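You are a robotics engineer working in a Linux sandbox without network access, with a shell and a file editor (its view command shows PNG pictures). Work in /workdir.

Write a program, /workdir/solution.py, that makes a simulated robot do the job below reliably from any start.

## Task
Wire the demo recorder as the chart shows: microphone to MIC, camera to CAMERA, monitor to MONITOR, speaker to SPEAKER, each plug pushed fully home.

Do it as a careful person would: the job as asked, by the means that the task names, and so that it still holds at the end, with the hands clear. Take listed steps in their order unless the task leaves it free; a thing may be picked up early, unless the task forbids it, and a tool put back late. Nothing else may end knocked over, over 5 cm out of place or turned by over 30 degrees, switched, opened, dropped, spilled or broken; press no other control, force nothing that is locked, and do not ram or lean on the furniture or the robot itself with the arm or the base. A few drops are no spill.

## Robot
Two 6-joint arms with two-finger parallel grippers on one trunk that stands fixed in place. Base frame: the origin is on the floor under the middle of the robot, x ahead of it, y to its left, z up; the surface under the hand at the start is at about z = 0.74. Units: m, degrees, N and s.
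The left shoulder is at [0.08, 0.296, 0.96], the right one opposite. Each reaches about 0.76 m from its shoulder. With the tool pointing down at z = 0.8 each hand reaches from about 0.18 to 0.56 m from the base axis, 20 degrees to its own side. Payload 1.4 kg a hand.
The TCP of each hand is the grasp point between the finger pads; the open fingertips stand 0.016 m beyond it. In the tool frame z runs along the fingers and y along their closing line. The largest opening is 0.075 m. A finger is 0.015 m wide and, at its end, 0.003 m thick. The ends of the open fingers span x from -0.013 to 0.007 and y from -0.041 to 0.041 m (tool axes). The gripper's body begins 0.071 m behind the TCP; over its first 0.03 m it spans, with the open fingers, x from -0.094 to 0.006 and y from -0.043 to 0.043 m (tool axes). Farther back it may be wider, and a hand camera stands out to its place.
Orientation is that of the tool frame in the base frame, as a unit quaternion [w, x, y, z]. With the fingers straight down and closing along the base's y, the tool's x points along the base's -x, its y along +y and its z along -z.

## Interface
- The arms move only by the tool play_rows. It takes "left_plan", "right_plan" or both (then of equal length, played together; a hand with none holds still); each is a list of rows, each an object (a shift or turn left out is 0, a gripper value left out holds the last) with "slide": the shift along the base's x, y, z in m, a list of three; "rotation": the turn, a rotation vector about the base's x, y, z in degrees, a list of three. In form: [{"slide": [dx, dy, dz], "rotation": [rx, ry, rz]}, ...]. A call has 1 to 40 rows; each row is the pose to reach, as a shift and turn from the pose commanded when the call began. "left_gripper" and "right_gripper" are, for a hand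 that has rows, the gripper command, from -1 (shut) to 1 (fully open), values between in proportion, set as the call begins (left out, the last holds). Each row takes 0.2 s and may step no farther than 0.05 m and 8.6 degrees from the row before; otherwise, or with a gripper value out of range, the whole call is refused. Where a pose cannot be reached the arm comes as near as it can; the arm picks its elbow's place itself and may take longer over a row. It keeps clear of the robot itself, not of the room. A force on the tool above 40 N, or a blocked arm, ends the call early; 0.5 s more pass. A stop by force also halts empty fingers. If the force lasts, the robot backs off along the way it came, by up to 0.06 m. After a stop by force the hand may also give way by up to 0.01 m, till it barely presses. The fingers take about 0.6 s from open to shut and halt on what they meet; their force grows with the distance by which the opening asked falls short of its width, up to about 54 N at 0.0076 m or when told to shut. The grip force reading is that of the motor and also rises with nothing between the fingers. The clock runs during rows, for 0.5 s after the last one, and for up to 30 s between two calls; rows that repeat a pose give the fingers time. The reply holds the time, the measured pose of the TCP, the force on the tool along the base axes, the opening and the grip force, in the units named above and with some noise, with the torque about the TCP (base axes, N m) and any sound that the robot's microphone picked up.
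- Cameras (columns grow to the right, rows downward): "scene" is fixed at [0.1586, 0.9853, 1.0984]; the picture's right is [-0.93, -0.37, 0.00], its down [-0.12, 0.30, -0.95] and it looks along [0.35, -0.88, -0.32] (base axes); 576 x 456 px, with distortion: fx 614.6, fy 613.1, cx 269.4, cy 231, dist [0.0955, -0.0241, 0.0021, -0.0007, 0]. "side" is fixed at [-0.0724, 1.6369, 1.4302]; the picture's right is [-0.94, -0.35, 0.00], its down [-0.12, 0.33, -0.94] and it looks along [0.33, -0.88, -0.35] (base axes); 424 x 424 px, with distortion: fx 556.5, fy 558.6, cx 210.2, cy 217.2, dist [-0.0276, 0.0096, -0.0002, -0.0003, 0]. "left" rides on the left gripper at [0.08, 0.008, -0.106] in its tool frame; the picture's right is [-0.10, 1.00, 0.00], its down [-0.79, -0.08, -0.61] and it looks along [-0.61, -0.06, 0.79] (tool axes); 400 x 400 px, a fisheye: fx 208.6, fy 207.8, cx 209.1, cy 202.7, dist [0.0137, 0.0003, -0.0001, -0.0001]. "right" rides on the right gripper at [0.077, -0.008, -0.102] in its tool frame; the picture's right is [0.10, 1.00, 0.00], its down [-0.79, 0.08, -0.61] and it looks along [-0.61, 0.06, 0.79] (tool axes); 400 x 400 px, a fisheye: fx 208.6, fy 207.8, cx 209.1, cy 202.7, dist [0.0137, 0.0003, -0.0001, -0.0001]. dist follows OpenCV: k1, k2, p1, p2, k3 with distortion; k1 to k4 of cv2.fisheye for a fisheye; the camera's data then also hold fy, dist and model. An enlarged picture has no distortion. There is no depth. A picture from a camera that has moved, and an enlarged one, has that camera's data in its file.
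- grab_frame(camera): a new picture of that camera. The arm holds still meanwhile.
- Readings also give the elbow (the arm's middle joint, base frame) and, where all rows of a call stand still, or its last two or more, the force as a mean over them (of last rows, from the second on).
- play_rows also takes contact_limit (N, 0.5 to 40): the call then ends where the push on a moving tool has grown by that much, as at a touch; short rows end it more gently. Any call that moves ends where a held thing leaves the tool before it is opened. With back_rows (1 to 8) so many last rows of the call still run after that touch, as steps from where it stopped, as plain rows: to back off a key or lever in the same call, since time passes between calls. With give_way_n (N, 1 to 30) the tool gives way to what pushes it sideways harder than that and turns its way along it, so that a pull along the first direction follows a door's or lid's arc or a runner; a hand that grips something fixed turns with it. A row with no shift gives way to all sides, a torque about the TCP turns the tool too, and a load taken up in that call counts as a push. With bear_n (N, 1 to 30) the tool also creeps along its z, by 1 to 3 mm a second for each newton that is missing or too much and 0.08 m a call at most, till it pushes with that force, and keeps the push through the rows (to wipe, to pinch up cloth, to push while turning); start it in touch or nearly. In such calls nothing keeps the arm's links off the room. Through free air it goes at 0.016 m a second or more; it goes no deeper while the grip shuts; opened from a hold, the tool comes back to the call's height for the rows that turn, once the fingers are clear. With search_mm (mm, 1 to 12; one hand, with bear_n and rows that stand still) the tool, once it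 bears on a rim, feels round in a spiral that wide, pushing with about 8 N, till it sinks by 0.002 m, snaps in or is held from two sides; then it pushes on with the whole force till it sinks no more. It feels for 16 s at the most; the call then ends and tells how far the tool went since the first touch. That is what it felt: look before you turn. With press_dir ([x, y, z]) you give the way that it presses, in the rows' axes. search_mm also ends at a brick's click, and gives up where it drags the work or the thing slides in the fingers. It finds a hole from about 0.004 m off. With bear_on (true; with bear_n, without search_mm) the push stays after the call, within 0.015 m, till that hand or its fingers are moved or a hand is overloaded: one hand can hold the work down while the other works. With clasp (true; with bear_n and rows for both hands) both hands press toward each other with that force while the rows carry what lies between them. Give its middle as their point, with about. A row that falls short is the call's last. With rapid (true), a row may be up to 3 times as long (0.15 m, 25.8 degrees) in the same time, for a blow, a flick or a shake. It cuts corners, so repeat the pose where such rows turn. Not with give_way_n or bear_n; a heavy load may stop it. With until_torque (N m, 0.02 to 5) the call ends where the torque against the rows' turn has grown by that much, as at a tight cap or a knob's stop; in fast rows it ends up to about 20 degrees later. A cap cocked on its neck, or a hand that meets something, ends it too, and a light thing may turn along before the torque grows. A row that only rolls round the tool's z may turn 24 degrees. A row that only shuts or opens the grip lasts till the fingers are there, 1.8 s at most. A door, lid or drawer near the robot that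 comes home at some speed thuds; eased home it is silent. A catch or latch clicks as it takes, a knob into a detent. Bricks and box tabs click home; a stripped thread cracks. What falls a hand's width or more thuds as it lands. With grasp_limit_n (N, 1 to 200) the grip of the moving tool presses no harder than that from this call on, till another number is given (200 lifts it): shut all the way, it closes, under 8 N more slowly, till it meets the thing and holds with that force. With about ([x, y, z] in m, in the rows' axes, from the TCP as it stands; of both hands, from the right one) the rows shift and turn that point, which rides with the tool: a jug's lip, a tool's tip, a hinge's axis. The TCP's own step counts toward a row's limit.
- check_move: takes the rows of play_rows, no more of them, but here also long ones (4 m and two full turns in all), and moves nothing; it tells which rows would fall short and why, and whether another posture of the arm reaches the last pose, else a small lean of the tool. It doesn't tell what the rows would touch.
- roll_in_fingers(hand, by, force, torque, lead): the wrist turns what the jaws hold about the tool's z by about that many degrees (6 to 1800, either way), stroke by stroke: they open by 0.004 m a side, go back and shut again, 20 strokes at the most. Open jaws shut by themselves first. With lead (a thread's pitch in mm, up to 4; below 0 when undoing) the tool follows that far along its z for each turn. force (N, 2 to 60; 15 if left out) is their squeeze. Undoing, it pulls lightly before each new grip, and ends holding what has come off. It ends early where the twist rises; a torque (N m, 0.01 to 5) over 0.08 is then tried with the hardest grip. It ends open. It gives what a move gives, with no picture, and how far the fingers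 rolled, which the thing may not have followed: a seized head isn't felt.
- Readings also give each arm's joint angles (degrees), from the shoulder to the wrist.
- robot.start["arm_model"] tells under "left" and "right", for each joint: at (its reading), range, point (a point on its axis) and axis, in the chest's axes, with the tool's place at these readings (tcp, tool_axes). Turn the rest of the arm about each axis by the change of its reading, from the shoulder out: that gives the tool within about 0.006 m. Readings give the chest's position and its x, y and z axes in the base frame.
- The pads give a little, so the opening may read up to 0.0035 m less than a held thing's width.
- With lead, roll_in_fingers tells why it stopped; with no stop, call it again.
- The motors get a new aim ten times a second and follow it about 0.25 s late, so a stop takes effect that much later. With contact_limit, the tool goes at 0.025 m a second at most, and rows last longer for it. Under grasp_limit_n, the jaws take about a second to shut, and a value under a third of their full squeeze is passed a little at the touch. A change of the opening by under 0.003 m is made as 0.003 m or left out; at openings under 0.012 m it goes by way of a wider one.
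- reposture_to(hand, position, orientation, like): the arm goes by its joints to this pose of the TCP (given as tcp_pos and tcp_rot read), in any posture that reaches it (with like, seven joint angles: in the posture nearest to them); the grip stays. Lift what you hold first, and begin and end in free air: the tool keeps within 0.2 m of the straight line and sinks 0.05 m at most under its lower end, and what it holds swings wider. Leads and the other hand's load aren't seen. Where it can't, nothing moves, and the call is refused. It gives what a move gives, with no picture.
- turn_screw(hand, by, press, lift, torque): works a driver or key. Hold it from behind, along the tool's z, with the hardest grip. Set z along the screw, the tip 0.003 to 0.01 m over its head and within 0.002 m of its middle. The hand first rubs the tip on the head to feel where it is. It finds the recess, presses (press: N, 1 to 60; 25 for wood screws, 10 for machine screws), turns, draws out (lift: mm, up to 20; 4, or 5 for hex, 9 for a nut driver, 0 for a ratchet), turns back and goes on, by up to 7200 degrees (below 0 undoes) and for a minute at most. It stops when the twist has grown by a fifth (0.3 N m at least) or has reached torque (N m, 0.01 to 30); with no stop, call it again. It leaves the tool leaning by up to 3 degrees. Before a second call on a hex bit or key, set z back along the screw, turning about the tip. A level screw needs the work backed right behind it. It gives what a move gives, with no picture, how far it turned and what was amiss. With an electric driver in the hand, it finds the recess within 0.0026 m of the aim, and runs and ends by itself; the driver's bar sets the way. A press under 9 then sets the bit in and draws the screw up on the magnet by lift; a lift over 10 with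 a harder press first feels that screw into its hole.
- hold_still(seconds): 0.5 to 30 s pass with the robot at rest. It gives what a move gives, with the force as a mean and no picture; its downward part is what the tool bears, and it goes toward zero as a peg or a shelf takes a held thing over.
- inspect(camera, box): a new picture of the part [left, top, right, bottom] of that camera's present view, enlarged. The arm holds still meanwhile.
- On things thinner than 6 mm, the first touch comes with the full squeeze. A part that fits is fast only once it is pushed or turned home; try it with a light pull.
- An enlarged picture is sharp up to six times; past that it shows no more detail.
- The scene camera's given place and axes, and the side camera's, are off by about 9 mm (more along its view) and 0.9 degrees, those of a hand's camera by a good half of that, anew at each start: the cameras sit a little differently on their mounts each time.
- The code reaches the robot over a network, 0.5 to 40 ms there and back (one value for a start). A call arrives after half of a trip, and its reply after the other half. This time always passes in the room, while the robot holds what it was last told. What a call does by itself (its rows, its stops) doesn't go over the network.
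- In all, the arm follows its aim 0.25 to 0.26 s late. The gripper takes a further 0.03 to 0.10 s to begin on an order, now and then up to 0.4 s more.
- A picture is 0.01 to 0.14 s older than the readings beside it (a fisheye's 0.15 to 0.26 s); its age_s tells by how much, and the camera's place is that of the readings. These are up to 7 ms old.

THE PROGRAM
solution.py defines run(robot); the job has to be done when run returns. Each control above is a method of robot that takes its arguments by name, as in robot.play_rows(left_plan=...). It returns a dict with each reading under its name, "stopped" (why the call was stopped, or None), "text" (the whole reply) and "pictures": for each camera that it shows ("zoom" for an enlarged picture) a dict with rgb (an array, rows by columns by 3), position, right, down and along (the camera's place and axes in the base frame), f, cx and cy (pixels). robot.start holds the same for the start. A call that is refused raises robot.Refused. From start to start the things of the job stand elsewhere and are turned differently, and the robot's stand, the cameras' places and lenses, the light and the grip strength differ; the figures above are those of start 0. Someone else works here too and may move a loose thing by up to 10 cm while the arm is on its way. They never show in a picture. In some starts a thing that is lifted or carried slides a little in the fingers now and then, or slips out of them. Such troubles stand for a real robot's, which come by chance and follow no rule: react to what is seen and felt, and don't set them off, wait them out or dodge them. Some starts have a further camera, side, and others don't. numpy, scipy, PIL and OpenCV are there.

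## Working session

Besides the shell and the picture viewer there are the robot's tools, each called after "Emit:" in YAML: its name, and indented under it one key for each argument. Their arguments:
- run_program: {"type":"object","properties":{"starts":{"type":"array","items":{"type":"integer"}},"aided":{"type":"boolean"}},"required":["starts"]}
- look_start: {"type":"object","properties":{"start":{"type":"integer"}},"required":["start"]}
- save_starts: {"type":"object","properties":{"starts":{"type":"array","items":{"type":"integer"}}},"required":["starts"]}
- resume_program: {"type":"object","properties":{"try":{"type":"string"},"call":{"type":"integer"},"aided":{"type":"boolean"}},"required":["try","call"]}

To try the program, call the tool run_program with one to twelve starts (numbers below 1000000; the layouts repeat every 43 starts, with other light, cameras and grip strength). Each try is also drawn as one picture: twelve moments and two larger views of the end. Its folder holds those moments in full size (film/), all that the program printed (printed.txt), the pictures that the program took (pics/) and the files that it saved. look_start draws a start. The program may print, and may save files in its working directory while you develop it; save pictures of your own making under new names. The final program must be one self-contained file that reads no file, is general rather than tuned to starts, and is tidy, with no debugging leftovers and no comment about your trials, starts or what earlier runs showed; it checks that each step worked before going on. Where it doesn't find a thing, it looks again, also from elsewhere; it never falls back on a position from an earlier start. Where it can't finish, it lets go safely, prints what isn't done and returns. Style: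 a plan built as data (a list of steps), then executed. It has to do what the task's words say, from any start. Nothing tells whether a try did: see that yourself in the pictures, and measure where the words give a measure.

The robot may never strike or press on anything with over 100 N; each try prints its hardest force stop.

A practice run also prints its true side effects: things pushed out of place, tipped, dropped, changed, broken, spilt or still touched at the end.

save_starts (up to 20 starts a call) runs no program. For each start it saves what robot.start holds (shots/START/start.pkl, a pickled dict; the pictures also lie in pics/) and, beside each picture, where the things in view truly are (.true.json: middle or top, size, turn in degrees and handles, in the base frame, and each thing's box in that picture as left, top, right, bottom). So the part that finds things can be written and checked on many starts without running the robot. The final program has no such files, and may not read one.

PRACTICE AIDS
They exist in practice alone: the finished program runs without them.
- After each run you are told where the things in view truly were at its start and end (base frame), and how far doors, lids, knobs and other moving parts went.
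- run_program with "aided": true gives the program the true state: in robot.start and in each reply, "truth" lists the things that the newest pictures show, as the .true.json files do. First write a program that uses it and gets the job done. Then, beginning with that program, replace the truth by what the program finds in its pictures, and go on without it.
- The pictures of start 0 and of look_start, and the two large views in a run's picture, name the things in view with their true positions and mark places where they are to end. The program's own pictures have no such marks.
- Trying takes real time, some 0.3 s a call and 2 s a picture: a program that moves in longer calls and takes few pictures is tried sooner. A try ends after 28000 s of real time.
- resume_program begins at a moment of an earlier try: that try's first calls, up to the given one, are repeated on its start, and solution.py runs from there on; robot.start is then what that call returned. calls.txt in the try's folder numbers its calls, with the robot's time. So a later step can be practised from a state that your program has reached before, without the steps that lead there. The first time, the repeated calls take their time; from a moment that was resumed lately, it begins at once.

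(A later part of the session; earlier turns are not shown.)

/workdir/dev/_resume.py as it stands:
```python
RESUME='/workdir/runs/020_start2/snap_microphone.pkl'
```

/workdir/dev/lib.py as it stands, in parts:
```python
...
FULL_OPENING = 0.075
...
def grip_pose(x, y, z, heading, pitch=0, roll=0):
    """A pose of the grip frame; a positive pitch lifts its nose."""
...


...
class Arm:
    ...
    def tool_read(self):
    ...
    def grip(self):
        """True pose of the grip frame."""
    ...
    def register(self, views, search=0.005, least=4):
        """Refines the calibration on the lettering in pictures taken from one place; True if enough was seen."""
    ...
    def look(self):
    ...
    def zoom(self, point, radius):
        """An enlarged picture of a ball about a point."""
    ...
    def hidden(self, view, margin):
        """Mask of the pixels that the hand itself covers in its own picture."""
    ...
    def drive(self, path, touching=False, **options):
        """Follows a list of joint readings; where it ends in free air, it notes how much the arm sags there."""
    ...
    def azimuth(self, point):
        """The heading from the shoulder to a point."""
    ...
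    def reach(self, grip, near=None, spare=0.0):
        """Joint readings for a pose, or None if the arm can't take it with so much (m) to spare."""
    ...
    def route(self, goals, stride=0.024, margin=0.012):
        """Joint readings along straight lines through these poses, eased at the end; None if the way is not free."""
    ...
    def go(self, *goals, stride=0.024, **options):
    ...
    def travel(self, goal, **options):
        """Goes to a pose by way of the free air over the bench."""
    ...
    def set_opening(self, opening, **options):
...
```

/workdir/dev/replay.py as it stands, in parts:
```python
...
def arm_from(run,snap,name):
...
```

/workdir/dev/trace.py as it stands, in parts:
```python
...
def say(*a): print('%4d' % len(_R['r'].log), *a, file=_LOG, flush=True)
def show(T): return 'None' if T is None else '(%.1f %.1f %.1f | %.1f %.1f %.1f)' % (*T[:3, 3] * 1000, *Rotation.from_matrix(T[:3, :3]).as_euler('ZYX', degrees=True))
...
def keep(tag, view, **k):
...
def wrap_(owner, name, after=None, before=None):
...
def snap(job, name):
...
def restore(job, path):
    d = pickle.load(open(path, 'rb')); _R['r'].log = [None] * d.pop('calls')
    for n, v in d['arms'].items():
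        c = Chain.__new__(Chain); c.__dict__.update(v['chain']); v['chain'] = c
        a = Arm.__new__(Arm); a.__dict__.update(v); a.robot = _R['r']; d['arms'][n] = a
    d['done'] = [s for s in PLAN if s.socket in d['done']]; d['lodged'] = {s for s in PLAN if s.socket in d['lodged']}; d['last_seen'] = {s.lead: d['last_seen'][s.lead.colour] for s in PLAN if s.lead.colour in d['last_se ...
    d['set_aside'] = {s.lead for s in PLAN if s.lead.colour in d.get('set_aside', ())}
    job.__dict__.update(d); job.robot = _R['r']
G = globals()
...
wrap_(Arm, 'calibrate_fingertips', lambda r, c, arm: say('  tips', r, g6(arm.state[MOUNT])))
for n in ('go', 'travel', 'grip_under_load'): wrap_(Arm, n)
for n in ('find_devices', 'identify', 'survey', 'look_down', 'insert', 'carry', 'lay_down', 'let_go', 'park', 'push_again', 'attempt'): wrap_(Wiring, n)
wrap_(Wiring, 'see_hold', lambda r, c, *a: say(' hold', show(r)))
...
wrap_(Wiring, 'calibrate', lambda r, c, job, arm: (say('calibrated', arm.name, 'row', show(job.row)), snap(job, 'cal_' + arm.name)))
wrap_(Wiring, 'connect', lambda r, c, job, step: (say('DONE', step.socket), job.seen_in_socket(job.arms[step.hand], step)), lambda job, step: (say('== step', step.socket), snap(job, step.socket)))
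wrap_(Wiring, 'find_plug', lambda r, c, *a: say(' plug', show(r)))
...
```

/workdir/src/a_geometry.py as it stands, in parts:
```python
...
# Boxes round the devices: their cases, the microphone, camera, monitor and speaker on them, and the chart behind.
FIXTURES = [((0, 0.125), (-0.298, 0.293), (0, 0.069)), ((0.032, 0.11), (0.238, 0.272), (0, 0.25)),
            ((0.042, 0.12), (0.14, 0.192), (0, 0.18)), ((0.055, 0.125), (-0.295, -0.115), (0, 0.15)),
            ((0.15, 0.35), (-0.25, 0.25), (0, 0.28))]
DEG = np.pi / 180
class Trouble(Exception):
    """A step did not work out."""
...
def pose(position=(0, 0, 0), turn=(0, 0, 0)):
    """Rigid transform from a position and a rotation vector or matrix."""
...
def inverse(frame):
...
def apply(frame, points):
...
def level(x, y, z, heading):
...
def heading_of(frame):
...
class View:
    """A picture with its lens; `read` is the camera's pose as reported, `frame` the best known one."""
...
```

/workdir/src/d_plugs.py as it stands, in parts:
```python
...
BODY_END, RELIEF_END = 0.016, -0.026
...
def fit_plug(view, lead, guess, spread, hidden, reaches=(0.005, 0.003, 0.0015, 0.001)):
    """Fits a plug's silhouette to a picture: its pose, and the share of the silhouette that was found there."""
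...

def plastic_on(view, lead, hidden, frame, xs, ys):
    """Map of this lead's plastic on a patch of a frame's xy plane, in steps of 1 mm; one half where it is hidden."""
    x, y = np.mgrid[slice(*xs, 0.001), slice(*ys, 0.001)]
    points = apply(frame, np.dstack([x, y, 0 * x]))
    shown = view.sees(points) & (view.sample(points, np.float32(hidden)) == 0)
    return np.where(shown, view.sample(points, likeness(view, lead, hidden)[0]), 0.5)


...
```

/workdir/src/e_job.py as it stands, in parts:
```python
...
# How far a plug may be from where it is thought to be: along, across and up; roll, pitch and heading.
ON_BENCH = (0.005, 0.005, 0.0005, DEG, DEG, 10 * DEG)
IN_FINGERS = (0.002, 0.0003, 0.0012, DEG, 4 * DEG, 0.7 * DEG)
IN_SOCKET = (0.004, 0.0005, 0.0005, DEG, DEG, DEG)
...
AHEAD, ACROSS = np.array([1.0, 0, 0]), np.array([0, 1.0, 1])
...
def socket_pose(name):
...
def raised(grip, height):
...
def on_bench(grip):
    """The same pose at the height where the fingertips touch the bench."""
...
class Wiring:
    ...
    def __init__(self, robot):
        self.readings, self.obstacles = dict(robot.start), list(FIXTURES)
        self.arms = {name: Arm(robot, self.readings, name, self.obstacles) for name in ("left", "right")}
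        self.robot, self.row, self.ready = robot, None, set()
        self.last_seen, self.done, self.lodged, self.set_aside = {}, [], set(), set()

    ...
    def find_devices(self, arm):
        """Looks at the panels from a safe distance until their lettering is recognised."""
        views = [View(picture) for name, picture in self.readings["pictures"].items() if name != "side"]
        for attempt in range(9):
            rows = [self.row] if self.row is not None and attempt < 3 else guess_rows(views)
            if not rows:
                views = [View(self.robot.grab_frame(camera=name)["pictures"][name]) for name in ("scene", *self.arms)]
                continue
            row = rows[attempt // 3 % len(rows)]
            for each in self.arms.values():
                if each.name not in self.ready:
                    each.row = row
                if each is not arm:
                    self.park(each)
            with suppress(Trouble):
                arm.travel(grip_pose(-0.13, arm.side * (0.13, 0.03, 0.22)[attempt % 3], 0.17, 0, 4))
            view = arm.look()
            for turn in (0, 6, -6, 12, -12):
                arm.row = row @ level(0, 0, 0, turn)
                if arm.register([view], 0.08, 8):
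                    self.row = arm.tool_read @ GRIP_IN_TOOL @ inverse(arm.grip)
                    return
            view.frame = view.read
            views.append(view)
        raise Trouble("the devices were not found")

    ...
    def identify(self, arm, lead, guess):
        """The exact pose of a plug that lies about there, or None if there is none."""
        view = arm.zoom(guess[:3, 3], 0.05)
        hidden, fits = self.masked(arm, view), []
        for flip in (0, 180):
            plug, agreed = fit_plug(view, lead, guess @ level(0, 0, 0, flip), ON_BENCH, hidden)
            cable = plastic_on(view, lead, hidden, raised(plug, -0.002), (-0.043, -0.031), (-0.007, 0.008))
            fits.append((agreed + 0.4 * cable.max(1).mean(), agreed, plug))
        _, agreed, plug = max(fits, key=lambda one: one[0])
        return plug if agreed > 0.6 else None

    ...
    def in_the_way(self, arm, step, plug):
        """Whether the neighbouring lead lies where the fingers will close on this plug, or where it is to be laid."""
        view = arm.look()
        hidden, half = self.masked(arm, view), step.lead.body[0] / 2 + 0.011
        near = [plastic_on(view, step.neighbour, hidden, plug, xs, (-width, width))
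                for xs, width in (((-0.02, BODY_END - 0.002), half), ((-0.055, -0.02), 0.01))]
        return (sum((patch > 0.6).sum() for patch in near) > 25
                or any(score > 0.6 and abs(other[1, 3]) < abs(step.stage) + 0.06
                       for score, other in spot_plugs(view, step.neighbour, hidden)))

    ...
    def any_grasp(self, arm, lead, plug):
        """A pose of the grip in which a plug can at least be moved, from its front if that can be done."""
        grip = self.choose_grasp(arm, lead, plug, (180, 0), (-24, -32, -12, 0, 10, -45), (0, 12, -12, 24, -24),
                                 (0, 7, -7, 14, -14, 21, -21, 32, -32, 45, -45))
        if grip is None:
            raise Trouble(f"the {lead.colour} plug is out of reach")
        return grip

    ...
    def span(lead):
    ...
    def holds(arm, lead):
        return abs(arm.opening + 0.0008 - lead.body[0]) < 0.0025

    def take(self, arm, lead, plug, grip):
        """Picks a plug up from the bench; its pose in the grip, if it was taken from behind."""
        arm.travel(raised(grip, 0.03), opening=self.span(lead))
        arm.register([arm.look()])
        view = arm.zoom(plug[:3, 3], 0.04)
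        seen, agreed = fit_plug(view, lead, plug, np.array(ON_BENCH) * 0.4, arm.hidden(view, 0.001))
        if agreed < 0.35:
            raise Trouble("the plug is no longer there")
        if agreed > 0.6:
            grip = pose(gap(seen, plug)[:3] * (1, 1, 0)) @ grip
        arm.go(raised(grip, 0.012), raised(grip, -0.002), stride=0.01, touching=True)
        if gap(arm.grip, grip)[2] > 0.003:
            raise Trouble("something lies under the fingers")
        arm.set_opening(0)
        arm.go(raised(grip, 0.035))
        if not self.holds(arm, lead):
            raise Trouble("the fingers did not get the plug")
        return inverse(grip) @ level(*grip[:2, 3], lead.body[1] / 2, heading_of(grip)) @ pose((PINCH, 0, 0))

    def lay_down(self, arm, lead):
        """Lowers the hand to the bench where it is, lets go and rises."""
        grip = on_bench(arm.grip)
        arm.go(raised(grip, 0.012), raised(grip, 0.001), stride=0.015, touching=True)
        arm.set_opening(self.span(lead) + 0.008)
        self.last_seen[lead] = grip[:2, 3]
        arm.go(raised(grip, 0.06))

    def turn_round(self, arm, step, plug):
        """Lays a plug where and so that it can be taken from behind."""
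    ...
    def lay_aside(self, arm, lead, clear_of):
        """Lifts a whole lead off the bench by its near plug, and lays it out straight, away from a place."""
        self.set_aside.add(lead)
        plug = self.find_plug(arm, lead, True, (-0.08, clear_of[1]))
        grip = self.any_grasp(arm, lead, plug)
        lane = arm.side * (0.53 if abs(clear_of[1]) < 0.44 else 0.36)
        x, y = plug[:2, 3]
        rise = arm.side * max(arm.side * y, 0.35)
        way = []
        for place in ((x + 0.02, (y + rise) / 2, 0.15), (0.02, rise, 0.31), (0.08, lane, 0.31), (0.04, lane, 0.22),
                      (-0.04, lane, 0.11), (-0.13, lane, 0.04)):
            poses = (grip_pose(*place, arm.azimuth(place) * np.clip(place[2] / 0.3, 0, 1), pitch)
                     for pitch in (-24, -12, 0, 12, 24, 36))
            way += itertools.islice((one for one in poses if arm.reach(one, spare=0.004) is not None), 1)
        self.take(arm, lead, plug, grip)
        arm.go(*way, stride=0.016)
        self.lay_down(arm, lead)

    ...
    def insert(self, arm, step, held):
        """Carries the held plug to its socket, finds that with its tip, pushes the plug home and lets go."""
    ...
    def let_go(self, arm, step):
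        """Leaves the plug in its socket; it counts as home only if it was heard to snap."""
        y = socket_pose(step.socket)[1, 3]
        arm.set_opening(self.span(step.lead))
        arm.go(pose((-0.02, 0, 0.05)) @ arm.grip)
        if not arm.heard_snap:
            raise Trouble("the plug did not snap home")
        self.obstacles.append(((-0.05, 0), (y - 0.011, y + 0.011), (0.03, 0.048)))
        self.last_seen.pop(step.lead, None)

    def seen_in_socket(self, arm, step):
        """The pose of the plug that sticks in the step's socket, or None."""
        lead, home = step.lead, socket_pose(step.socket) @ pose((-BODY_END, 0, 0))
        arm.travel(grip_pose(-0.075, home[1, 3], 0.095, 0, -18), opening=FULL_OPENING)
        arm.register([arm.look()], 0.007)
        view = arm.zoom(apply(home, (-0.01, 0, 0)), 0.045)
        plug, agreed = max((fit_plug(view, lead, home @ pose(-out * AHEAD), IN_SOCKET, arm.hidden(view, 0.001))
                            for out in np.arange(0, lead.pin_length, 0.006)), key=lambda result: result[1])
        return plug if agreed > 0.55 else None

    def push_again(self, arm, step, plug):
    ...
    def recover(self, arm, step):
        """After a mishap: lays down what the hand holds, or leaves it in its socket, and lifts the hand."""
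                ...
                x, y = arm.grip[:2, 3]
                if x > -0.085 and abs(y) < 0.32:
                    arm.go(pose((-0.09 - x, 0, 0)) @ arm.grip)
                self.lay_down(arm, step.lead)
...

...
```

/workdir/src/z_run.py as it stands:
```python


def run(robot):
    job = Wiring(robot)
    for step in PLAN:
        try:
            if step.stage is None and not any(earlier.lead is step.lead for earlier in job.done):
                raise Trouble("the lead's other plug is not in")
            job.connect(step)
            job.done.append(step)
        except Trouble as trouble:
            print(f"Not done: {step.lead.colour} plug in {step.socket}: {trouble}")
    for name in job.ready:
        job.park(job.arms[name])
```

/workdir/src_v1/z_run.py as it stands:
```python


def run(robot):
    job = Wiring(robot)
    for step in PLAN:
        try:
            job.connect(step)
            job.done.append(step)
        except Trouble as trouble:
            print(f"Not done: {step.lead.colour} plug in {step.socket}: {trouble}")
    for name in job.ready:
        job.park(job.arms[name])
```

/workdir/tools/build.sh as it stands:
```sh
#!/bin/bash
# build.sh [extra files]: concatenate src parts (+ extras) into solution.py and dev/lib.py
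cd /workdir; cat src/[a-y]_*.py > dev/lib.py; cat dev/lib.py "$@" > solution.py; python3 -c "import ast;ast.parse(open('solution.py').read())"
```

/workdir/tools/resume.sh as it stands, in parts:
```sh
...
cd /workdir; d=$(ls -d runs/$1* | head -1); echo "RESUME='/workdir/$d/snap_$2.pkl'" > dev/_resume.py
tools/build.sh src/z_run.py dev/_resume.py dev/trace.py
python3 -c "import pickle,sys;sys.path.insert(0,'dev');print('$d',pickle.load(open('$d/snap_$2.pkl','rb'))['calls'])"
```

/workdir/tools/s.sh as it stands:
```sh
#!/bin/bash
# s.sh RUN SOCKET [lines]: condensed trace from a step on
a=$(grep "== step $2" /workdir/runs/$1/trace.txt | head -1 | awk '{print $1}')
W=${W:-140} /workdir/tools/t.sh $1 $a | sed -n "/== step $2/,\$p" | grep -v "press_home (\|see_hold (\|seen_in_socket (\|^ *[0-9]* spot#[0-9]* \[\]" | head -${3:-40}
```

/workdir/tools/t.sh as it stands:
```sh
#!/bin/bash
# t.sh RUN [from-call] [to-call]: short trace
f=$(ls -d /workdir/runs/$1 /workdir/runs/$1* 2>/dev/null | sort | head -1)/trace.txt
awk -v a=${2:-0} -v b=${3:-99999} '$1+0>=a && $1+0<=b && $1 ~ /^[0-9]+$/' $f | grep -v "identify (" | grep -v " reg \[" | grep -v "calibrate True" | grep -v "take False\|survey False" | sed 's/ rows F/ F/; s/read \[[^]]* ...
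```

View /workdir/out/m1.png

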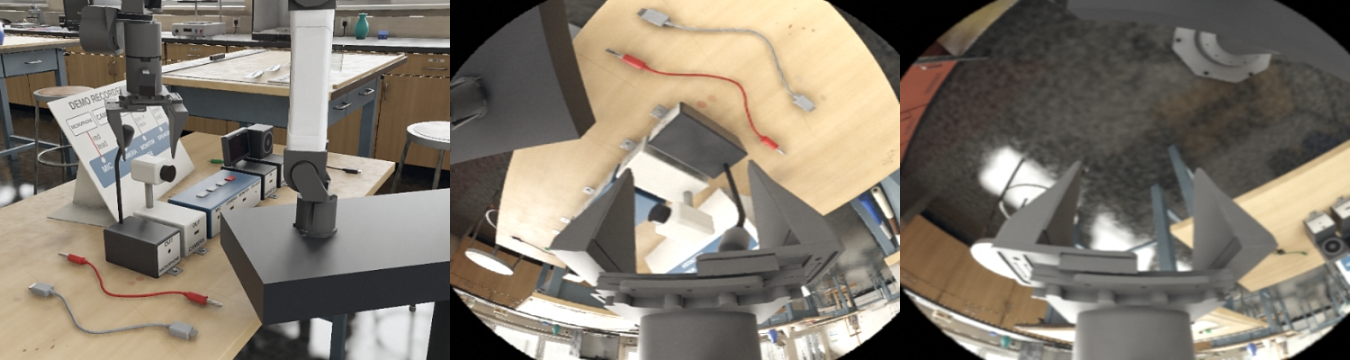

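```bash
cd /workdir && cp -r src src_v2 && python3 - <<'E'
import re
def sub(path, old, new):
    s=open(path).read(); assert s.count(old)==1,(path,old,s.count(old)); open(path,'w').write(s.replace(old,new))
A,D,J,Z='src/a_geometry.py','src/d_plugs.py','src/e_job.py','src/z_run.py'
sub(A,'''FIXTURES = [((0, 0.125), (-0.298, 0.293), (0, 0.069)), ((0.032, 0.11), (0.238, 0.272), (0, 0.25)),
            ((0.042, 0.12), (0.14, 0.192), (0, 0.18))''','''FIXTURES = [((0, 0.125), (-0.298, 0.293), (0, 0.069)), ((0.068, 0.12), (0.238, 0.272), (0, 0.26)),
            ((0.052, 0.145), (0.14, 0.192), (0, 0.18))''')
sub(D,'''def plastic_on(''','''def fit_lying(view, lead, guess, spread, hidden):
    """Fits a plug that lies on the bench; a flat one may also stand on its narrow side."""
    (x, y), heading, (width, height) = guess[:2, 3], heading_of(guess), lead.body
    flat = fit_plug(view, lead, level(x, y, height / 2, heading), spread, hidden)
    if width == height or flat[1] > 0.85:
        return flat
    upright = fit_plug(view, lead, grip_pose(x, y, width / 2, heading, 0, 90), spread[[0, 2, 1, 3, 5, 4]], hidden)
    return upright if upright[1] > flat[1] + 0.1 else flat


def plastic_on(''')
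sub(J,"ON_BENCH = (0.005, 0.005, 0.0005, DEG, DEG, 10 * DEG)","ON_BENCH = np.array((0.005, 0.005, 0.0005, DEG, DEG, 10 * DEG))")
sub(J,'''            plug, agreed = fit_plug(view, lead, guess @ level(0, 0, 0, flip), ON_BENCH, hidden)
            cable = plastic_on(view, lead, hidden, raised(plug, -0.002), (-0.043, -0.031), (-0.007, 0.008))
''','''            plug, agreed = fit_lying(view, lead, guess @ level(0, 0, 0, flip), ON_BENCH, hidden)
            behind = level(*plug[:2, 3], plug[2, 3] - 0.002, heading_of(plug))
            cable = plastic_on(view, lead, hidden, behind, (-0.043, -0.031), (-0.007, 0.008))
''')
sub(J,'''        near = [plastic_on(view, step.neighbour, hidden, plug, xs, (-width, width))''','''        near = [plastic_on(view, step.neighbour, hidden, level(*plug[:3, 3], heading_of(plug)), xs, (-width, width))''')
sub(J,'''        return abs(arm.opening + 0.0008 - lead.body[0]) < 0.0025
''','''        return abs(arm.opening + 0.001 - lead.body[0]) < 0.0018
''')
sub(J,"fit_plug(view, lead, plug, np.array(ON_BENCH) * 0.4, arm.hidden(view, 0.001))","fit_lying(view, lead, plug, 0.4 * ON_BENCH, arm.hidden(view, 0.001))")
sub(J,'''        arm.set_opening(0)
        arm.go(raised(grip, 0.035))
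''','''        arm.set_opening(0)
        if not self.holds(arm, lead) and abs(arm.opening - lead.body[1]) < 0.002:
            self.tip_over(arm, lead, grip)
            raise Trouble("the plug stood on its narrow side")
        arm.go(raised(grip, 0.035))
''')
sub(J,'''    def lay_down(self, arm, lead):''','''    def tip_over(self, arm, lead, grip):
        """Rolls a flat plug that stands between the fingers onto a broad face, each time to the other side."""
        self.tipping, (x, y), span = -self.tipping, grip[:2, 3], self.span(lead)
        arm.set_opening(span)
        touch = (span - lead.body[1]) / 2
        for way in (self.tipping, -self.tipping):
            sweep = [level(x, y, 0, heading_of(grip)) @ pose((0, way * aside, up)) @ inverse(level(x, y, 0, heading_of(grip)))
                     @ grip for aside, up in ((0, 0.013), (touch, 0.014), (touch + 0.011, 0.019), (touch + 0.02, 0.021))]
            path = arm.route(sweep, 0.004, 0.003)
            if path is not None:
                return arm.drive(path)

    def lay_down(self, arm, lead):''')
sub(J,'''        self.robot, self.row, self.ready = robot, None, set()
''','''        self.robot, self.row, self.ready, self.tipping = robot, None, set(), 1
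''')
sub(J,"lane = arm.side * (0.53 if abs(clear_of[1]) < 0.44 else 0.36)","lane = arm.side * (0.5 if abs(clear_of[1]) < 0.44 else 0.36)")
sub(J,'''        for place in ((x + 0.02, (y + rise) / 2, 0.15), (0.02, rise, 0.31), (0.08, lane, 0.31), (0.04, lane, 0.22),
                      (-0.04, lane, 0.11), (-0.13, lane, 0.04)):
            poses = (grip_pose(*place, arm.azimuth(place) * np.clip(place[2] / 0.3, 0, 1), pitch)
                     for pitch in (-24, -12, 0, 12, 24, 36))
''','''        for place in ((x + 0.05, (y + rise) / 2, 0.15), (0.06, rise, 0.31), (0.15, lane, 0.3), (0.08, lane, 0.21),
                      (0, lane, 0.11), (-0.1, lane, 0.04)):
            poses = (level(*place, share * arm.azimuth(place)) @ grip_pose(-0.04, 0, 0, 0, pitch)
                     for pitch in (-24, -12, 0, 12, 24, 36) for share in (0, 0.5, 1))
''')
sub(J,'''        """Leaves the plug in its socket; it counts as home only if it was heard to snap."""
        y = socket_pose(step.socket)[1, 3]
        arm.set_opening(self.span(step.lead))
        arm.go(pose((-0.02, 0, 0.05)) @ arm.grip)
        if not arm.heard_snap:
            raise Trouble("the plug did not snap home")
''','''        """Leaves the plug in its socket; it is home if it snapped and stayed, or if its body is flush with the panel."""
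        y = socket_pose(step.socket)[1, 3]
        arm.set_opening(self.span(step.lead))
        arm.go(pose((-0.02, 0, 0.05)) @ arm.grip)
        plug = self.seen_in_socket(arm, step)
        if plug is None or -plug[0, 3] - BODY_END > (0.005 if arm.heard_snap else 0.0005):
            raise Trouble("the plug is not home")
''')
sub(J,'''        arm.travel(grip_pose(-0.075, home[1, 3], 0.095, 0, -18), opening=FULL_OPENING)
        arm.register([arm.look()], 0.007)
        view = arm.zoom(apply(home, (-0.01, 0, 0)), 0.045)
        plug, agreed = max((fit_plug(view, lead, home @ pose(-out * AHEAD), IN_SOCKET, arm.hidden(view, 0.001))
                            for out in np.arange(0, lead.pin_length, 0.006)), key=lambda result: result[1])
        return plug if agreed > 0.55 else None
''','''        for x, aside, z, pitch in ((-0.075, 0, 0.095, -18), (-0.06, -0.015, 0.11, -28), (-0.04, 0.015, 0.12, -32)):
            try:
                arm.travel(grip_pose(x, home[1, 3] + aside, z, 0, pitch), opening=FULL_OPENING)
            except Trouble:
                continue
            arm.register([arm.look()], 0.007)
            view = arm.zoom(apply(home, (-0.01, 0, 0)), 0.045)
            for out in np.arange(0, lead.pin_length, 0.006):
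                fits.append(fit_plug(view, lead, home @ pose(-out * AHEAD), IN_SOCKET, arm.hidden(view, 0.001)))
            if max(agreed for _, agreed in fits) > 0.8:
                break
        plug, agreed = max(fits, key=lambda result: result[1])
        return plug if agreed > 0.55 else None
''')
sub(J,"lead, home = step.lead, socket_pose(step.socket) @ pose((-BODY_END, 0, 0))","lead, home, fits = step.lead, socket_pose(step.socket) @ pose((-BODY_END, 0, 0)), [(None, 0)]")
sub(J,'''            if not rows:
                views = [View(self.robot.grab_frame(camera=name)["pictures"][name]) for name in ("scene", *self.arms)]
                continue
''','''            if not rows:
                x, y = ((0.3, 0.27), (0.34, 0.15), (0.24, 0.42))[attempt % 3]
                with suppress(Trouble):
                    arm.go(raised(arm.grip, 1.05 - arm.tool_read[2, 3]),
                           inverse(arm.row) @ grip_pose(x, arm.side * y, 1.05, 0, -20))
                views = [View(self.robot.grab_frame(camera=name)["pictures"][name]) for name in ("scene", *self.arms)]
                continue
''')
s=open('dev/trace.py').read()
s=s.replace("lambda r, c, job, step: (say('DONE', step.socket), job.seen_in_socket(job.arms[step.hand], step))","lambda r, c, job, step: say('DONE', step.socket)")
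s=s.replace("for n in ('go', 'travel', 'grip_under_load'): wrap_(Arm, n)","for n in ('go', 'travel', 'grip_under_load'): wrap_(Arm, n)\nwrap_(Wiring, 'tip_over', lambda r, c, job, arm, *a: (say(' tipped', show(arm.grip)), keep('tipped', arm.look())))")
s=s.replace("    job.__dict__.update(d); job.robot","    d.setdefault('tipping', globals().get('TIP', 1)); job.__dict__.update(d); job.robot")
open('dev/trace.py','w').write(s)
E
sed -i 's/^echo "RESUME=\(.*\)" > dev\/_resume.py/&/' tools/resume.sh; grep -o "w [0-9.]*" -h runs/026*/trace.txt | sort | uniq -c | sort -k3 -n | awk '{printf "%s:%s ",$3,$1}'; echo; tools/resume.sh 026_start4325 CAMERA; echo "ONLY='left'" >> dev/_resume.py; tools/build.sh src/z_run.py dev/_resume.py dev/trace.py
cat > dev/t_aside.py <<'E'
from replay import *
for run,name in(('025_start4','right'),('025_start9','right'),('025_start11','right'),('025_start4','left'),('025_start9','left'),('026_start4337','left')):
  arm=arm_from(run,'SPEAKER',name)
  for lane in(0.5,0.36):
    lane*=arm.side; x,y=-0.1,0.3*arm.side; rise=arm.side*0.35; way=[]; o=''
    for place in ((x + 0.05, (y + rise) / 2, 0.15), (0.06, rise, 0.31), (0.15, lane, 0.3), (0.08, lane, 0.21), (0, lane, 0.11), (-0.1, lane, 0.04)):
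        ps=[(p,s,g) for p in (-24,-12,0,12,24,36) for s in(0,0.5,1) for g in [level(*place, s * arm.azimuth(place)) @ grip_pose(-0.04, 0, 0, 0, p)] if arm.reach(g,spare=0.004) is not None]
        o+=' %s'%[q[:2] for q in ps[:1]]
        if ps: way.append(ps[0][2])
    print(run,name,lane,o,arm.route(way,0.016) is not None)
E
cd dev; python3 t_aside.py
```

```text
0.0:1 :136 1.6:1 2.3:1 5:16 6:8 7:4 8:6 9:50 10:22 10.7:19 10.8:51 10.9:147 11.0:51 11.1:7 11.2:13 11.3:15 11.6:2 11.7:3 13.2:9 13.3:56 13.4:54 13.5:97 13.6:3 13.7:44 13.8:23 13.9:25 14:4 17:2 19.9:141 20.0:169 20.1:28 20.2:41 20.3:18 20.4:3 20.5:2 22.0:1 28.1:7 37.0:2 37.1:2 74.5:5 
runs/026_start4325 169
025_start4 right -0.5  [(-24, 0)] [(-12, 0)] [(0, 0)] [(-24, 0)] [(-24, 0)] [(-24, 0)] True
025_start4 right -0.36  [(-24, 0)] [(-12, 0)] [(0, 0)] [(-24, 0)] [(-24, 0)] [(-24, 0)] True
025_start9 right -0.5  [(-24, 0)] [(0, 0)] [(12, 0.5)] [(-12, 0.5)] [(-24, 0)] [(-24, 0)] True
025_start9 right -0.36  [(-24, 0)] [(0, 0)] [(12, 0)] [(-12, 0)] [(-24, 0)] [(-24, 0)] True
025_start11 right -0.5  [(-24, 0)] [(0, 0)] [(12, 0)] [(-12, 0)] [(-24, 0)] [(-24, 0)] True
025_start11 right -0.36  [(-24, 0)] [(0, 0)] [(12, 0)] [(-12, 0)] [(-24, 0)] [(-24, 0)] True
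025_start4 left 0.5  [(-24, 0)] [(0, 0)] [(24, 0)] [(0, 0)] [(-24, 0)] [(-24, 0)] True
025_start4 left 0.36  [(-24, 0)] [(0, 0)] [(12, 0)] [(-12, 0)] [(-24, 0)] [(-24, 0)] True
025_start9 left 0.5  [(-24, 0)] [(-12, 0)] [(0, 0)] [(-24, 0)] [(-24, 0)] [(-24, 0)] True
025_start9 left 0.36  [(-24, 0)] [(-12, 0)] [(0, 0)] [(-24, 0)] [(-24, 0)] [(-24, 0)] True
026_start4337 left 0.5  [(-24, 0)] [(0, 0)] [(24, 0)] [(0, 0)] [(-24, 0)] [(-24, 0)] True
026_start4337 left 0.36  [(-24, 0)] [(0, 0)] [(12, 0)] [(-12, 0)] [(-24, 0)] [(-24, 0)] True
```

Emit:
resume_program:
  try: "026_start4325"
  call: 169

```text
start 4325: the program ran to its end; ended at 415 s after 108 calls; force stops 0; side effects: none; picture: runs/028_start4325/film.png
truly, at the start (base frame, m): red microphone lead middle [0.635, 0.415, 0.745]; red microphone plug middle [0.49, 0.417, 0.747], turned 80.0 degrees; red microphone plug middle [0.769, 0.361, 0.747], turned -101.0 degrees; grey video lead middle [0.612, 0.416, 0.744]; grey video plug middle [0.491, 0.35, 0.746], turned 110.0 degrees; grey video plug middle [0.746, 0.446, 0.747], turned -62.0 degrees; black video lead middle [0.599, -0.345, 0.743]; black video plug middle [0.474, -0.292, 0.746], turned 78.0 degrees; black video plug middle [0.735, -0.349, 0.746], turned -102.0 degrees; green speaker lead middle [0.522, -0.298, 0.748]; green speaker plug middle [0.387, -0.274, 0.746], turned 90.0 degrees; green speaker plug middle [0.659, -0.274, 0.746], turned -90.0 degrees
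truly, at the end (base frame, m): red microphone lead middle [0.422, 0.202, 0.76]; red microphone plug middle [0.494, 0.119, 0.78], turned -90.0 degrees; red microphone plug middle [0.494, 0.29, 0.78], turned -90.0 degrees; grey video lead middle [0.414, 0.128, 0.767]; grey video plug middle [0.483, 0.063, 0.78], turned -91.0 degrees; grey video plug middle [0.483, 0.201, 0.781], turned -90.0 degrees; black video lead middle [0.599, -0.345, 0.743]; black video plug middle [0.474, -0.292, 0.746], turned 78.0 degrees; black video plug middle [0.735, -0.349, 0.746], turned -102.0 degrees; green speaker lead middle [0.522, -0.298, 0.748]; green speaker plug middle [0.387, -0.274, 0.746], turned 90.0 degrees; green speaker plug middle [0.659, -0.274, 0.746], turned -90.0 degrees
```

```bash
cd /workdir && W=150 tools/s.sh 028_start4325 CAMERA 34; python3 dev/v.py 028_start4325 6 0.6 0-17
```

```text
 169 == step CAMERA
 171 spot#0 [('0.91', '70 393 80'), ('0.43', '-84 181 -90')]
 173 spot#1 [('0.92', '-88 170 -100')]
 174 plug (-91.5 171.8 10.5 | -100.5 4.4 90.3)
 177 fit#6 take (-91.0 171.1 5.9 | -106.7 0.5 -0.1) q 0.43 rel (0.7 0.7 -0.1 | -6.2 0.5 -0.1)
 177 fit#7 take (-94.2 167.6 10.4 | -98.1 1.2 89.8) q 0.82 rel (4.6 -0.1 1.9 | -1.2 2.4 -0.2)
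 181 tipped (-124.7 178.7 27.0 | -100.7 -0.2 0.1)
 182 !! connect/attempt/take the plug stood on its narrow side
 182 recover w 36.7
 188 spot#10 [('0.97', '-114 172 -140')]
 189 plug (-113.2 173.3 5.8 | -136.5 3.7 0.4)
 192 fit#14 take (-116.7 169.9 6.0 | -137.3 2.5 -0.3) q 0.76 rel (4.9 0.1 -0.0 | -0.8 2.5 -0.3)
 192 fit#15 take (-116.6 174.0 10.6 | -140.4 0.5 89.5) q 0.48 rel (2.0 0.1 2.9 | -0.5 -3.9 -0.5)
 195 took at (-108.9 177.4 6.4 | -115.5 0.0 0.0) w 20.3
 197 hold (10.7 -0.5 1.4 | 0.5 -1.1 1.3)
 204 touch (5.5 27.2 51.1 | 0.3 -0.3 -0.1) F 4 f [-8. 2. 1.] w 20.3 from [-2.5 -0.3 0.8]
 205 hold (5.3 -0.4 3.4 | 0.0 1.7 1.4)
 212 touch (-0.3 29.9 49.1 | 0.2 0.5 0.5) F 4 f [-10. 4. 2.] w 20.3 from [-2.6 -0.8 1.4]
 213 hold (5.6 -0.3 3.3 | -0.2 1.8 1.4)
 220 touch (1.7 27.4 41.1 | -0.0 0.4 0.3) F 4 f [-10. 4. 2.] w 20.3 from [-3.2 0.4 -0. ]
 229 [play_rows] heard: snap
 236 in socket (-15.6 27.6 39.8 | -0.6 -0.5 -0.0)
 236 DONE CAMERA
 236 == step camera
 238 spot#21 [('0.95', '-127 227 100')]
 239 plug (-126.3 226.4 5.8 | 96.1 0.3 -1.0)
 242 fit#25 take (-127.0 225.5 5.9 | 96.4 -0.6 -0.1) q 0.94 rel (-0.9 0.8 -0.1 | 0.3 -0.6 -0.1)
 245 took at (-125.7 220.5 6.4 | 89.1 0.0 0.0) w 20.3
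 247 hold (8.3 -0.0 -1.3 | 0.2 -3.3 -0.5)
 254 touch (3.1 166.3 50.2 | 0.1 0.3 0.4) F 4 f [-9. 0. 1.] w 20.3 from [-4. -1.3 -0.2]
 255 hold (5.3 0.2 -0.1 | 0.0 -3.2 -0.6)
 262 touch (2.3 166.3 41.5 | -0.1 0.0 -0.1) F 4 f [-11. 1. 4.] w 20.3 from [-2.9 -1.3 0.3]
 269 [play_rows] heard: snap
 276 in socket (-15.8 166.1 40.2 | -0.4 1.0 -0.3)
30 18
```

View /workdir/out/m1.png

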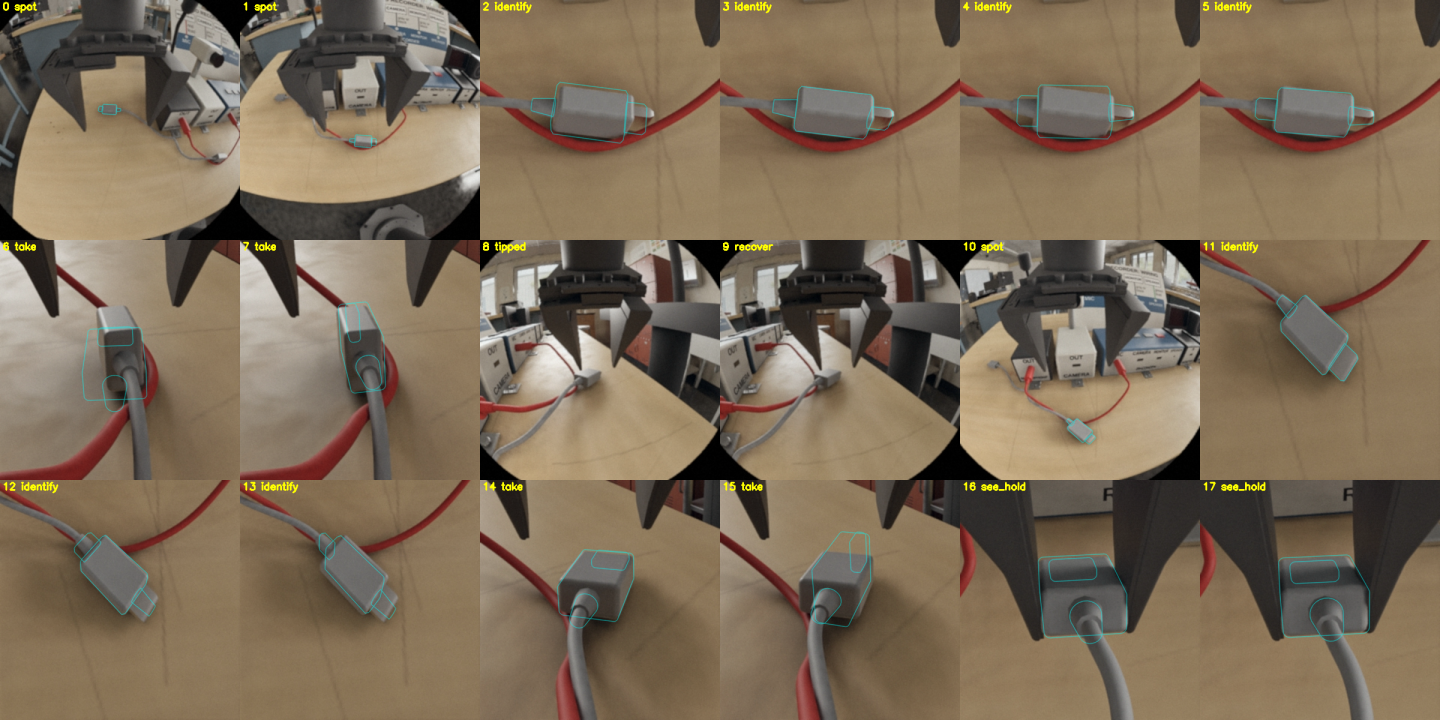

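```bash
cd /workdir; echo "TIP=-1" >> dev/_resume.py; tools/build.sh src/z_run.py dev/_resume.py dev/trace.py
```

```text
(no output)
```

Emit:
resume_program:
  try: "026_start4325"
  call: 169

```text
start 4325: the program ran to its end; ended at 500 s after 166 calls; force stops 0; side effects: none; picture: runs/029_start4325/film.png
truly, at the start (base frame, m): red microphone lead middle [0.635, 0.415, 0.745]; red microphone plug middle [0.49, 0.417, 0.747], turned 80.0 degrees; red microphone plug middle [0.769, 0.361, 0.747], turned -101.0 degrees; grey video lead middle [0.612, 0.416, 0.744]; grey video plug middle [0.491, 0.35, 0.746], turned 110.0 degrees; grey video plug middle [0.746, 0.446, 0.747], turned -62.0 degrees; black video lead middle [0.599, -0.345, 0.743]; black video plug middle [0.474, -0.292, 0.746], turned 78.0 degrees; black video plug middle [0.735, -0.349, 0.746], turned -102.0 degrees; green speaker lead middle [0.522, -0.298, 0.748]; green speaker plug middle [0.387, -0.274, 0.746], turned 90.0 degrees; green speaker plug middle [0.659, -0.274, 0.746], turned -90.0 degrees
truly, at the end (base frame, m): red microphone lead middle [0.445, 0.197, 0.785]; red microphone plug middle [0.494, 0.119, 0.78], turned -90.0 degrees; red microphone plug middle [0.494, 0.29, 0.78], turned -89.0 degrees; grey video lead middle [0.408, 0.129, 0.778]; grey video plug middle [0.483, 0.062, 0.78], turned 92.0 degrees; grey video plug middle [0.483, 0.201, 0.78], turned 89.0 degrees; black video lead middle [0.599, -0.345, 0.743]; black video plug middle [0.474, -0.292, 0.746], turned 78.0 degrees; black video plug middle [0.735, -0.349, 0.746], turned -102.0 degrees; green speaker lead middle [0.522, -0.298, 0.748]; green speaker plug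 middle [0.387, -0.274, 0.746], turned 90.0 degrees; green speaker plug middle [0.659, -0.274, 0.746], turned -90.0 degrees
```

```bash
cd /workdir && W=120 tools/s.sh 029_start4325 CAMERA 60 | grep -v "fit#\|spot#\|hold"
```

```text
 169 == step CAMERA
 174 plug (-91.7 171.5 10.4 | -100.4 4.5 90.2)
 181 tipped (-63.9 166.4 26.3 | -100.2 -0.4 -0.7)
 182 !! connect/attempt/take the plug stood on its narrow side
 182 recover w 37.1
 189 plug (-88.2 168.4 10.5 | -96.8 5.6 90.4)
 196 tipped (-120.3 173.7 27.5 | -96.9 -0.2 0.3)
 197 !! connect/attempt/take the plug stood on its narrow side
 197 recover w 36.7
 204 plug (-89.6 170.2 10.4 | -87.4 4.5 90.5)
 211 tipped (-63.5 172.8 26.7 | -87.4 -0.1 -0.6)
 212 !! connect/attempt/take the plug stood on its narrow side
 212 recover w 36.7
 219 plug (-83.6 169.1 10.3 | -76.2 -3.4 95.7)
 225 took at (-85.0 174.9 6.4 | -76.2 0.0 0.0) w 21.5
 226 recover w 11.3
 236 plug (-108.5 41.2 5.5 | -14.0 0.4 0.2)
 242 took at (-114.3 42.7 6.4 | -14.0 0.0 0.0) w 20.3
 251 touch (2.4 28.2 51.3 | -0.3 0.1 0.0) F 4 f [-10. 3. 1.] w 20.3 from [-2.7 -1.6 0.7]
 259 touch (1.6 27.6 41.6 | 0.1 -0.1 0.0) F 4 f [-10. 3. 2.] w 20.3 from [-1.3 1.1 0.4]
 268 [play_rows] heard: snap
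 275 in socket (-15.3 27.6 39.9 | -0.8 -0.2 0.1)
 275 DONE CAMERA
 275 == step camera
 278 plug (-76.6 235.8 5.7 | 36.0 0.4 0.1)
 284 took at (-81.4 232.3 6.4 | 36.0 0.0 0.0) w 20.3
 293 touch (2.3 170.5 49.6 | 0.7 0.4 0.2) F 4 f [-9. 6. 1.] w 20.3 from [-7. 10. -5.6]
 301 touch (0.4 169.3 39.9 | 0.1 1.1 0.3) F 4 f [-11. 6. 1.] w 20.3 from [-5.2 1. -1.7]
 309 touch (-0.2 169.0 39.8 | 0.7 0.9 0.7) F 4 f [-12. 5. 2.] w 20.3 from [-5.9 2.7 -2.1]
 317 touch (2.4 166.1 41.0 | 0.4 0.9 0.4) F 4 f [-10. 6. -0.] w 20.3 from [-8.5 3.6 -1.8]
 324 [play_rows] heard: snap
 334 in socket (-15.9 165.6 39.9 | -0.4 -1.4 0.4)
 334 DONE camera
 335 real 359 s cpu 14 s
```

```bash
cd /workdir; python3 dev/v.py 029_start4325 4 0.8 tipped take recover
```

```text
56 17
```

View /workdir/out/m1.png

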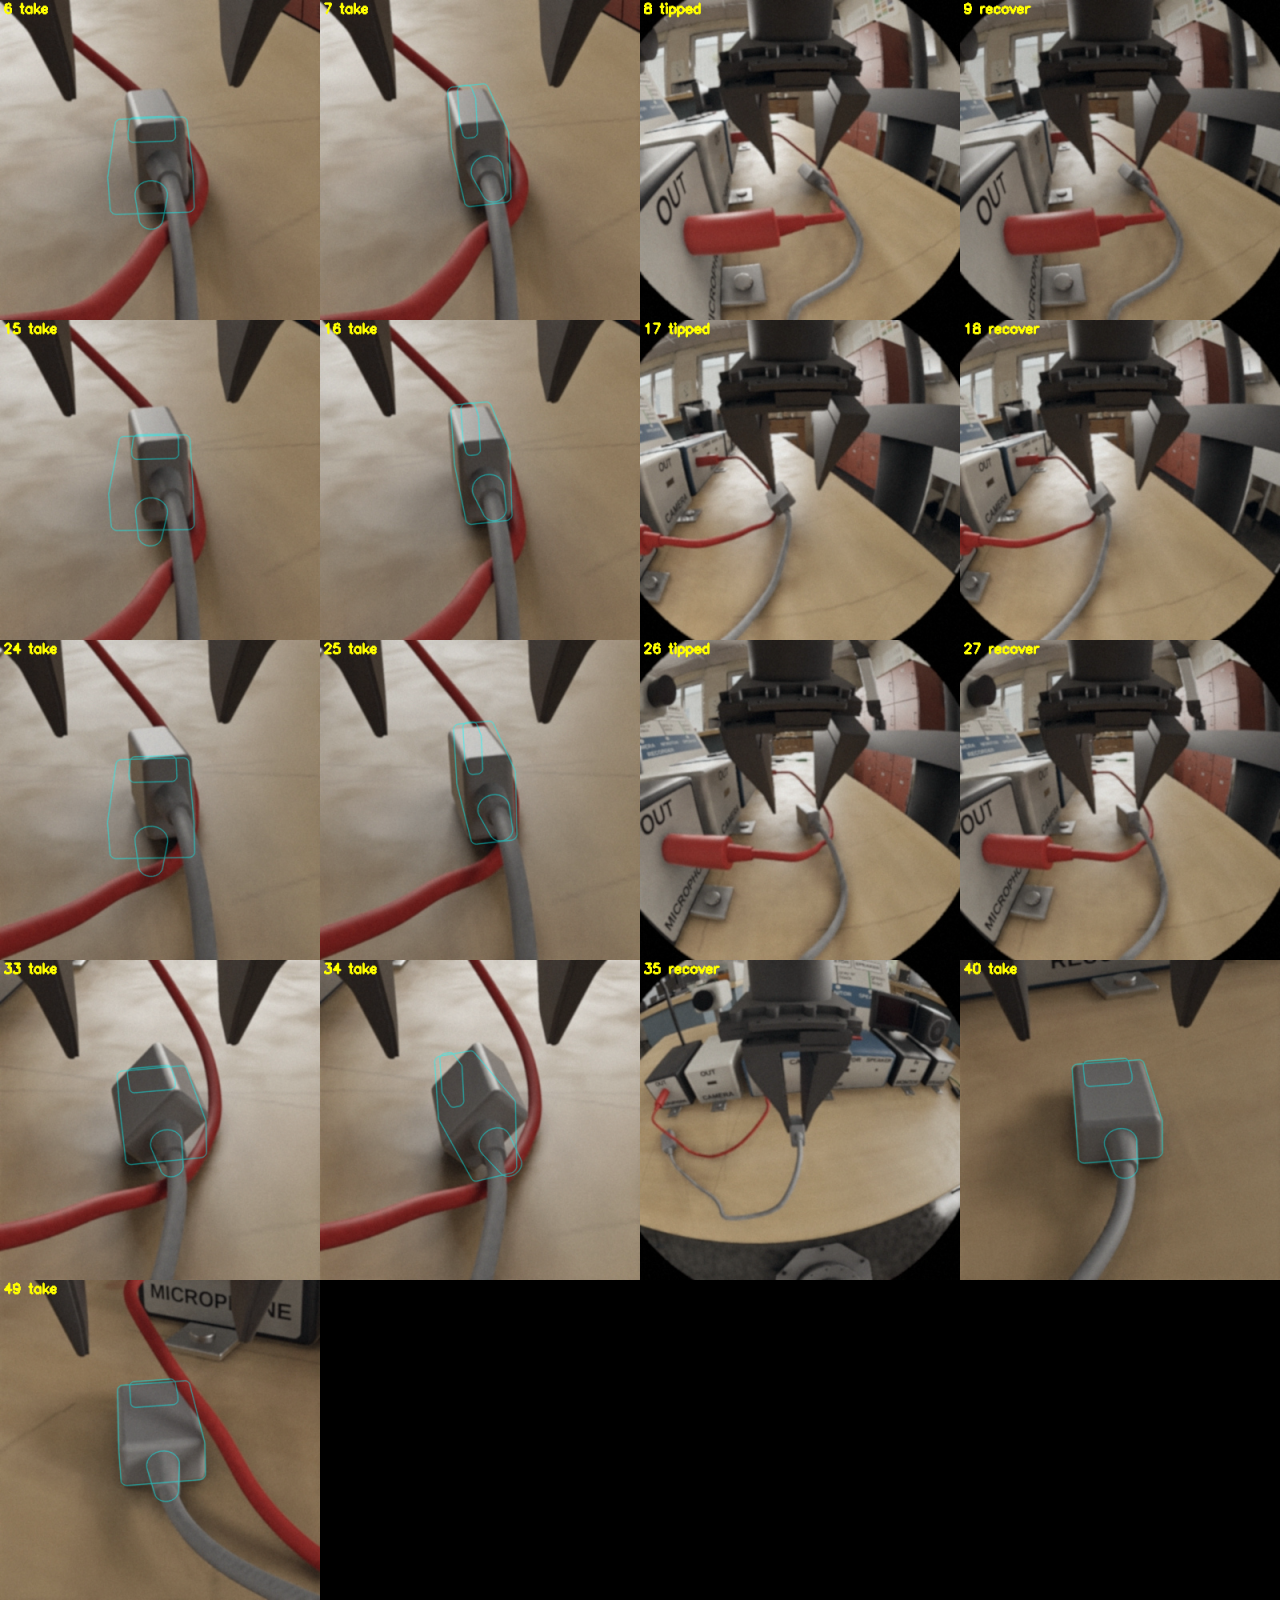

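```bash
cd /workdir && cat > tools/ed.py <<'E'
A,B,C,D,J,Z=['/workdir/src/'+n for n in('a_geometry.py','b_panels.py','c_arm.py','d_plugs.py','e_job.py','z_run.py')]
T='/workdir/dev/trace.py'
def sub(path, old, new):
    s=open(path).read(); assert s.count(old)==1,(path,old,s.count(old)); open(path,'w').write(s.replace(old,new))
def method(path, name, new):
    """replace a whole method/function by new text"""
    import re
    s=open(path).read(); m=re.search(r'^( *)def %s\(.*?(?=^\1(?:def|@|# --|class)|^\S|\Z)'%name,s,re.S|re.M); assert m,name
    body=m.group(0); tail=body[len(body.rstrip('\n')):]
    open(path,'w').write(s[:m.start()]+(new.strip('\n')+tail if new.strip() else '')+s[m.end():])
E
python3 - <<'E'
import sys; sys.path.insert(0,'tools')
from ed import *
sub(J,'''        if not self.holds(arm, lead) and abs(arm.opening - lead.body[1]) < 0.002:
            self.tip_over(arm, lead, grip)
            raise Trouble("the plug stood on its narrow side")
        arm.go(raised(grip, 0.035))
        if not self.holds(arm, lead):
''','''        arm.go(raised(grip, 0.035))
        if not lead.body[1] - 0.003 < arm.opening < lead.body[0] + 0.0015:
''')
method(J,'tip_over','''
    def tip_over(self, arm, lead, grip):
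        """Rolls a flat plug that stands between the open fingers onto a broad face, each time to the other side."""
        self.tipping, touch = -self.tipping, (arm.opening - lead.body[1]) / 2
        arc = ((0, 0.013), (touch, 0.014), (touch + 0.011, 0.018), (touch + 0.024, 0.019))
        for way in (self.tipping, -self.tipping):
            path = arm.route([pose(way * aside * grip[:3, 1]) @ raised(grip, up) for aside, up in arc], 0.004, 0.003)
            if path is not None:
                return arm.drive(path)
''')
method(J,'lay_down','''
    def lay_down(self, arm, lead):
        """Lowers the hand to the bench where it is, lets go, sees that the plug lies flat, and rises."""
        grip, upright = on_bench(arm.grip), 0.009 < arm.opening < lead.body[0] - 0.006
        arm.go(raised(grip, 0.012), raised(grip, 0.001), stride=0.015, touching=True)
        arm.set_opening(self.span(lead) + 0.008)
        self.last_seen[lead] = grip[:2, 3]
        if upright:
            self.tip_over(arm, lead, grip)
        arm.go(raised(arm.grip, 0.06))
''')
sub(J,'''                if x > -0.085 and abs(y) < 0.32:
                    arm.go(pose((-0.09 - x, 0, 0)) @ arm.grip)''','''                if x > -0.12 and abs(y) < 0.32:
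                    arm.go(pose((-0.125 - x, 0, 0)) @ arm.grip)''')
sub(J,'''        if grip is None:
            self.turn_round(arm, step, plug)''','''        if grip is None or plug[2, 2] < 0.5:
            self.turn_round(arm, step, plug)''')
sub(J,"abs(arm.opening + 0.001 - lead.body[0]) < 0.0018","abs(arm.opening + 0.0014 - lead.body[0]) < 0.0016")
E
tools/build.sh src/z_run.py dev/trace.py; sed -n '/def tip_over/,/def turn_round/p' src/e_job.py
```

```text
    def tip_over(self, arm, lead, grip):
        """Rolls a flat plug that stands between the open fingers onto a broad face, each time to the other side."""
        self.tipping, touch = -self.tipping, (arm.opening - lead.body[1]) / 2
        arc = ((0, 0.013), (touch, 0.014), (touch + 0.011, 0.018), (touch + 0.024, 0.019))
        for way in (self.tipping, -self.tipping):
            path = arm.route([pose(way * aside * grip[:3, 1]) @ raised(grip, up) for aside, up in arc], 0.004, 0.003)
            if path is not None:
                return arm.drive(path)

    def lay_down(self, arm, lead):
        """Lowers the hand to the bench where it is, lets go, sees that the plug lies flat, and rises."""
        grip, upright = on_bench(arm.grip), 0.009 < arm.opening < lead.body[0] - 0.006
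        arm.go(raised(grip, 0.012), raised(grip, 0.001), stride=0.015, touching=True)
        arm.set_opening(self.span(lead) + 0.008)
        self.last_seen[lead] = grip[:2, 3]
        if upright:
            self.tip_over(arm, lead, grip)
        arm.go(raised(arm.grip, 0.06))

    def turn_round(self, arm, step, plug):
```

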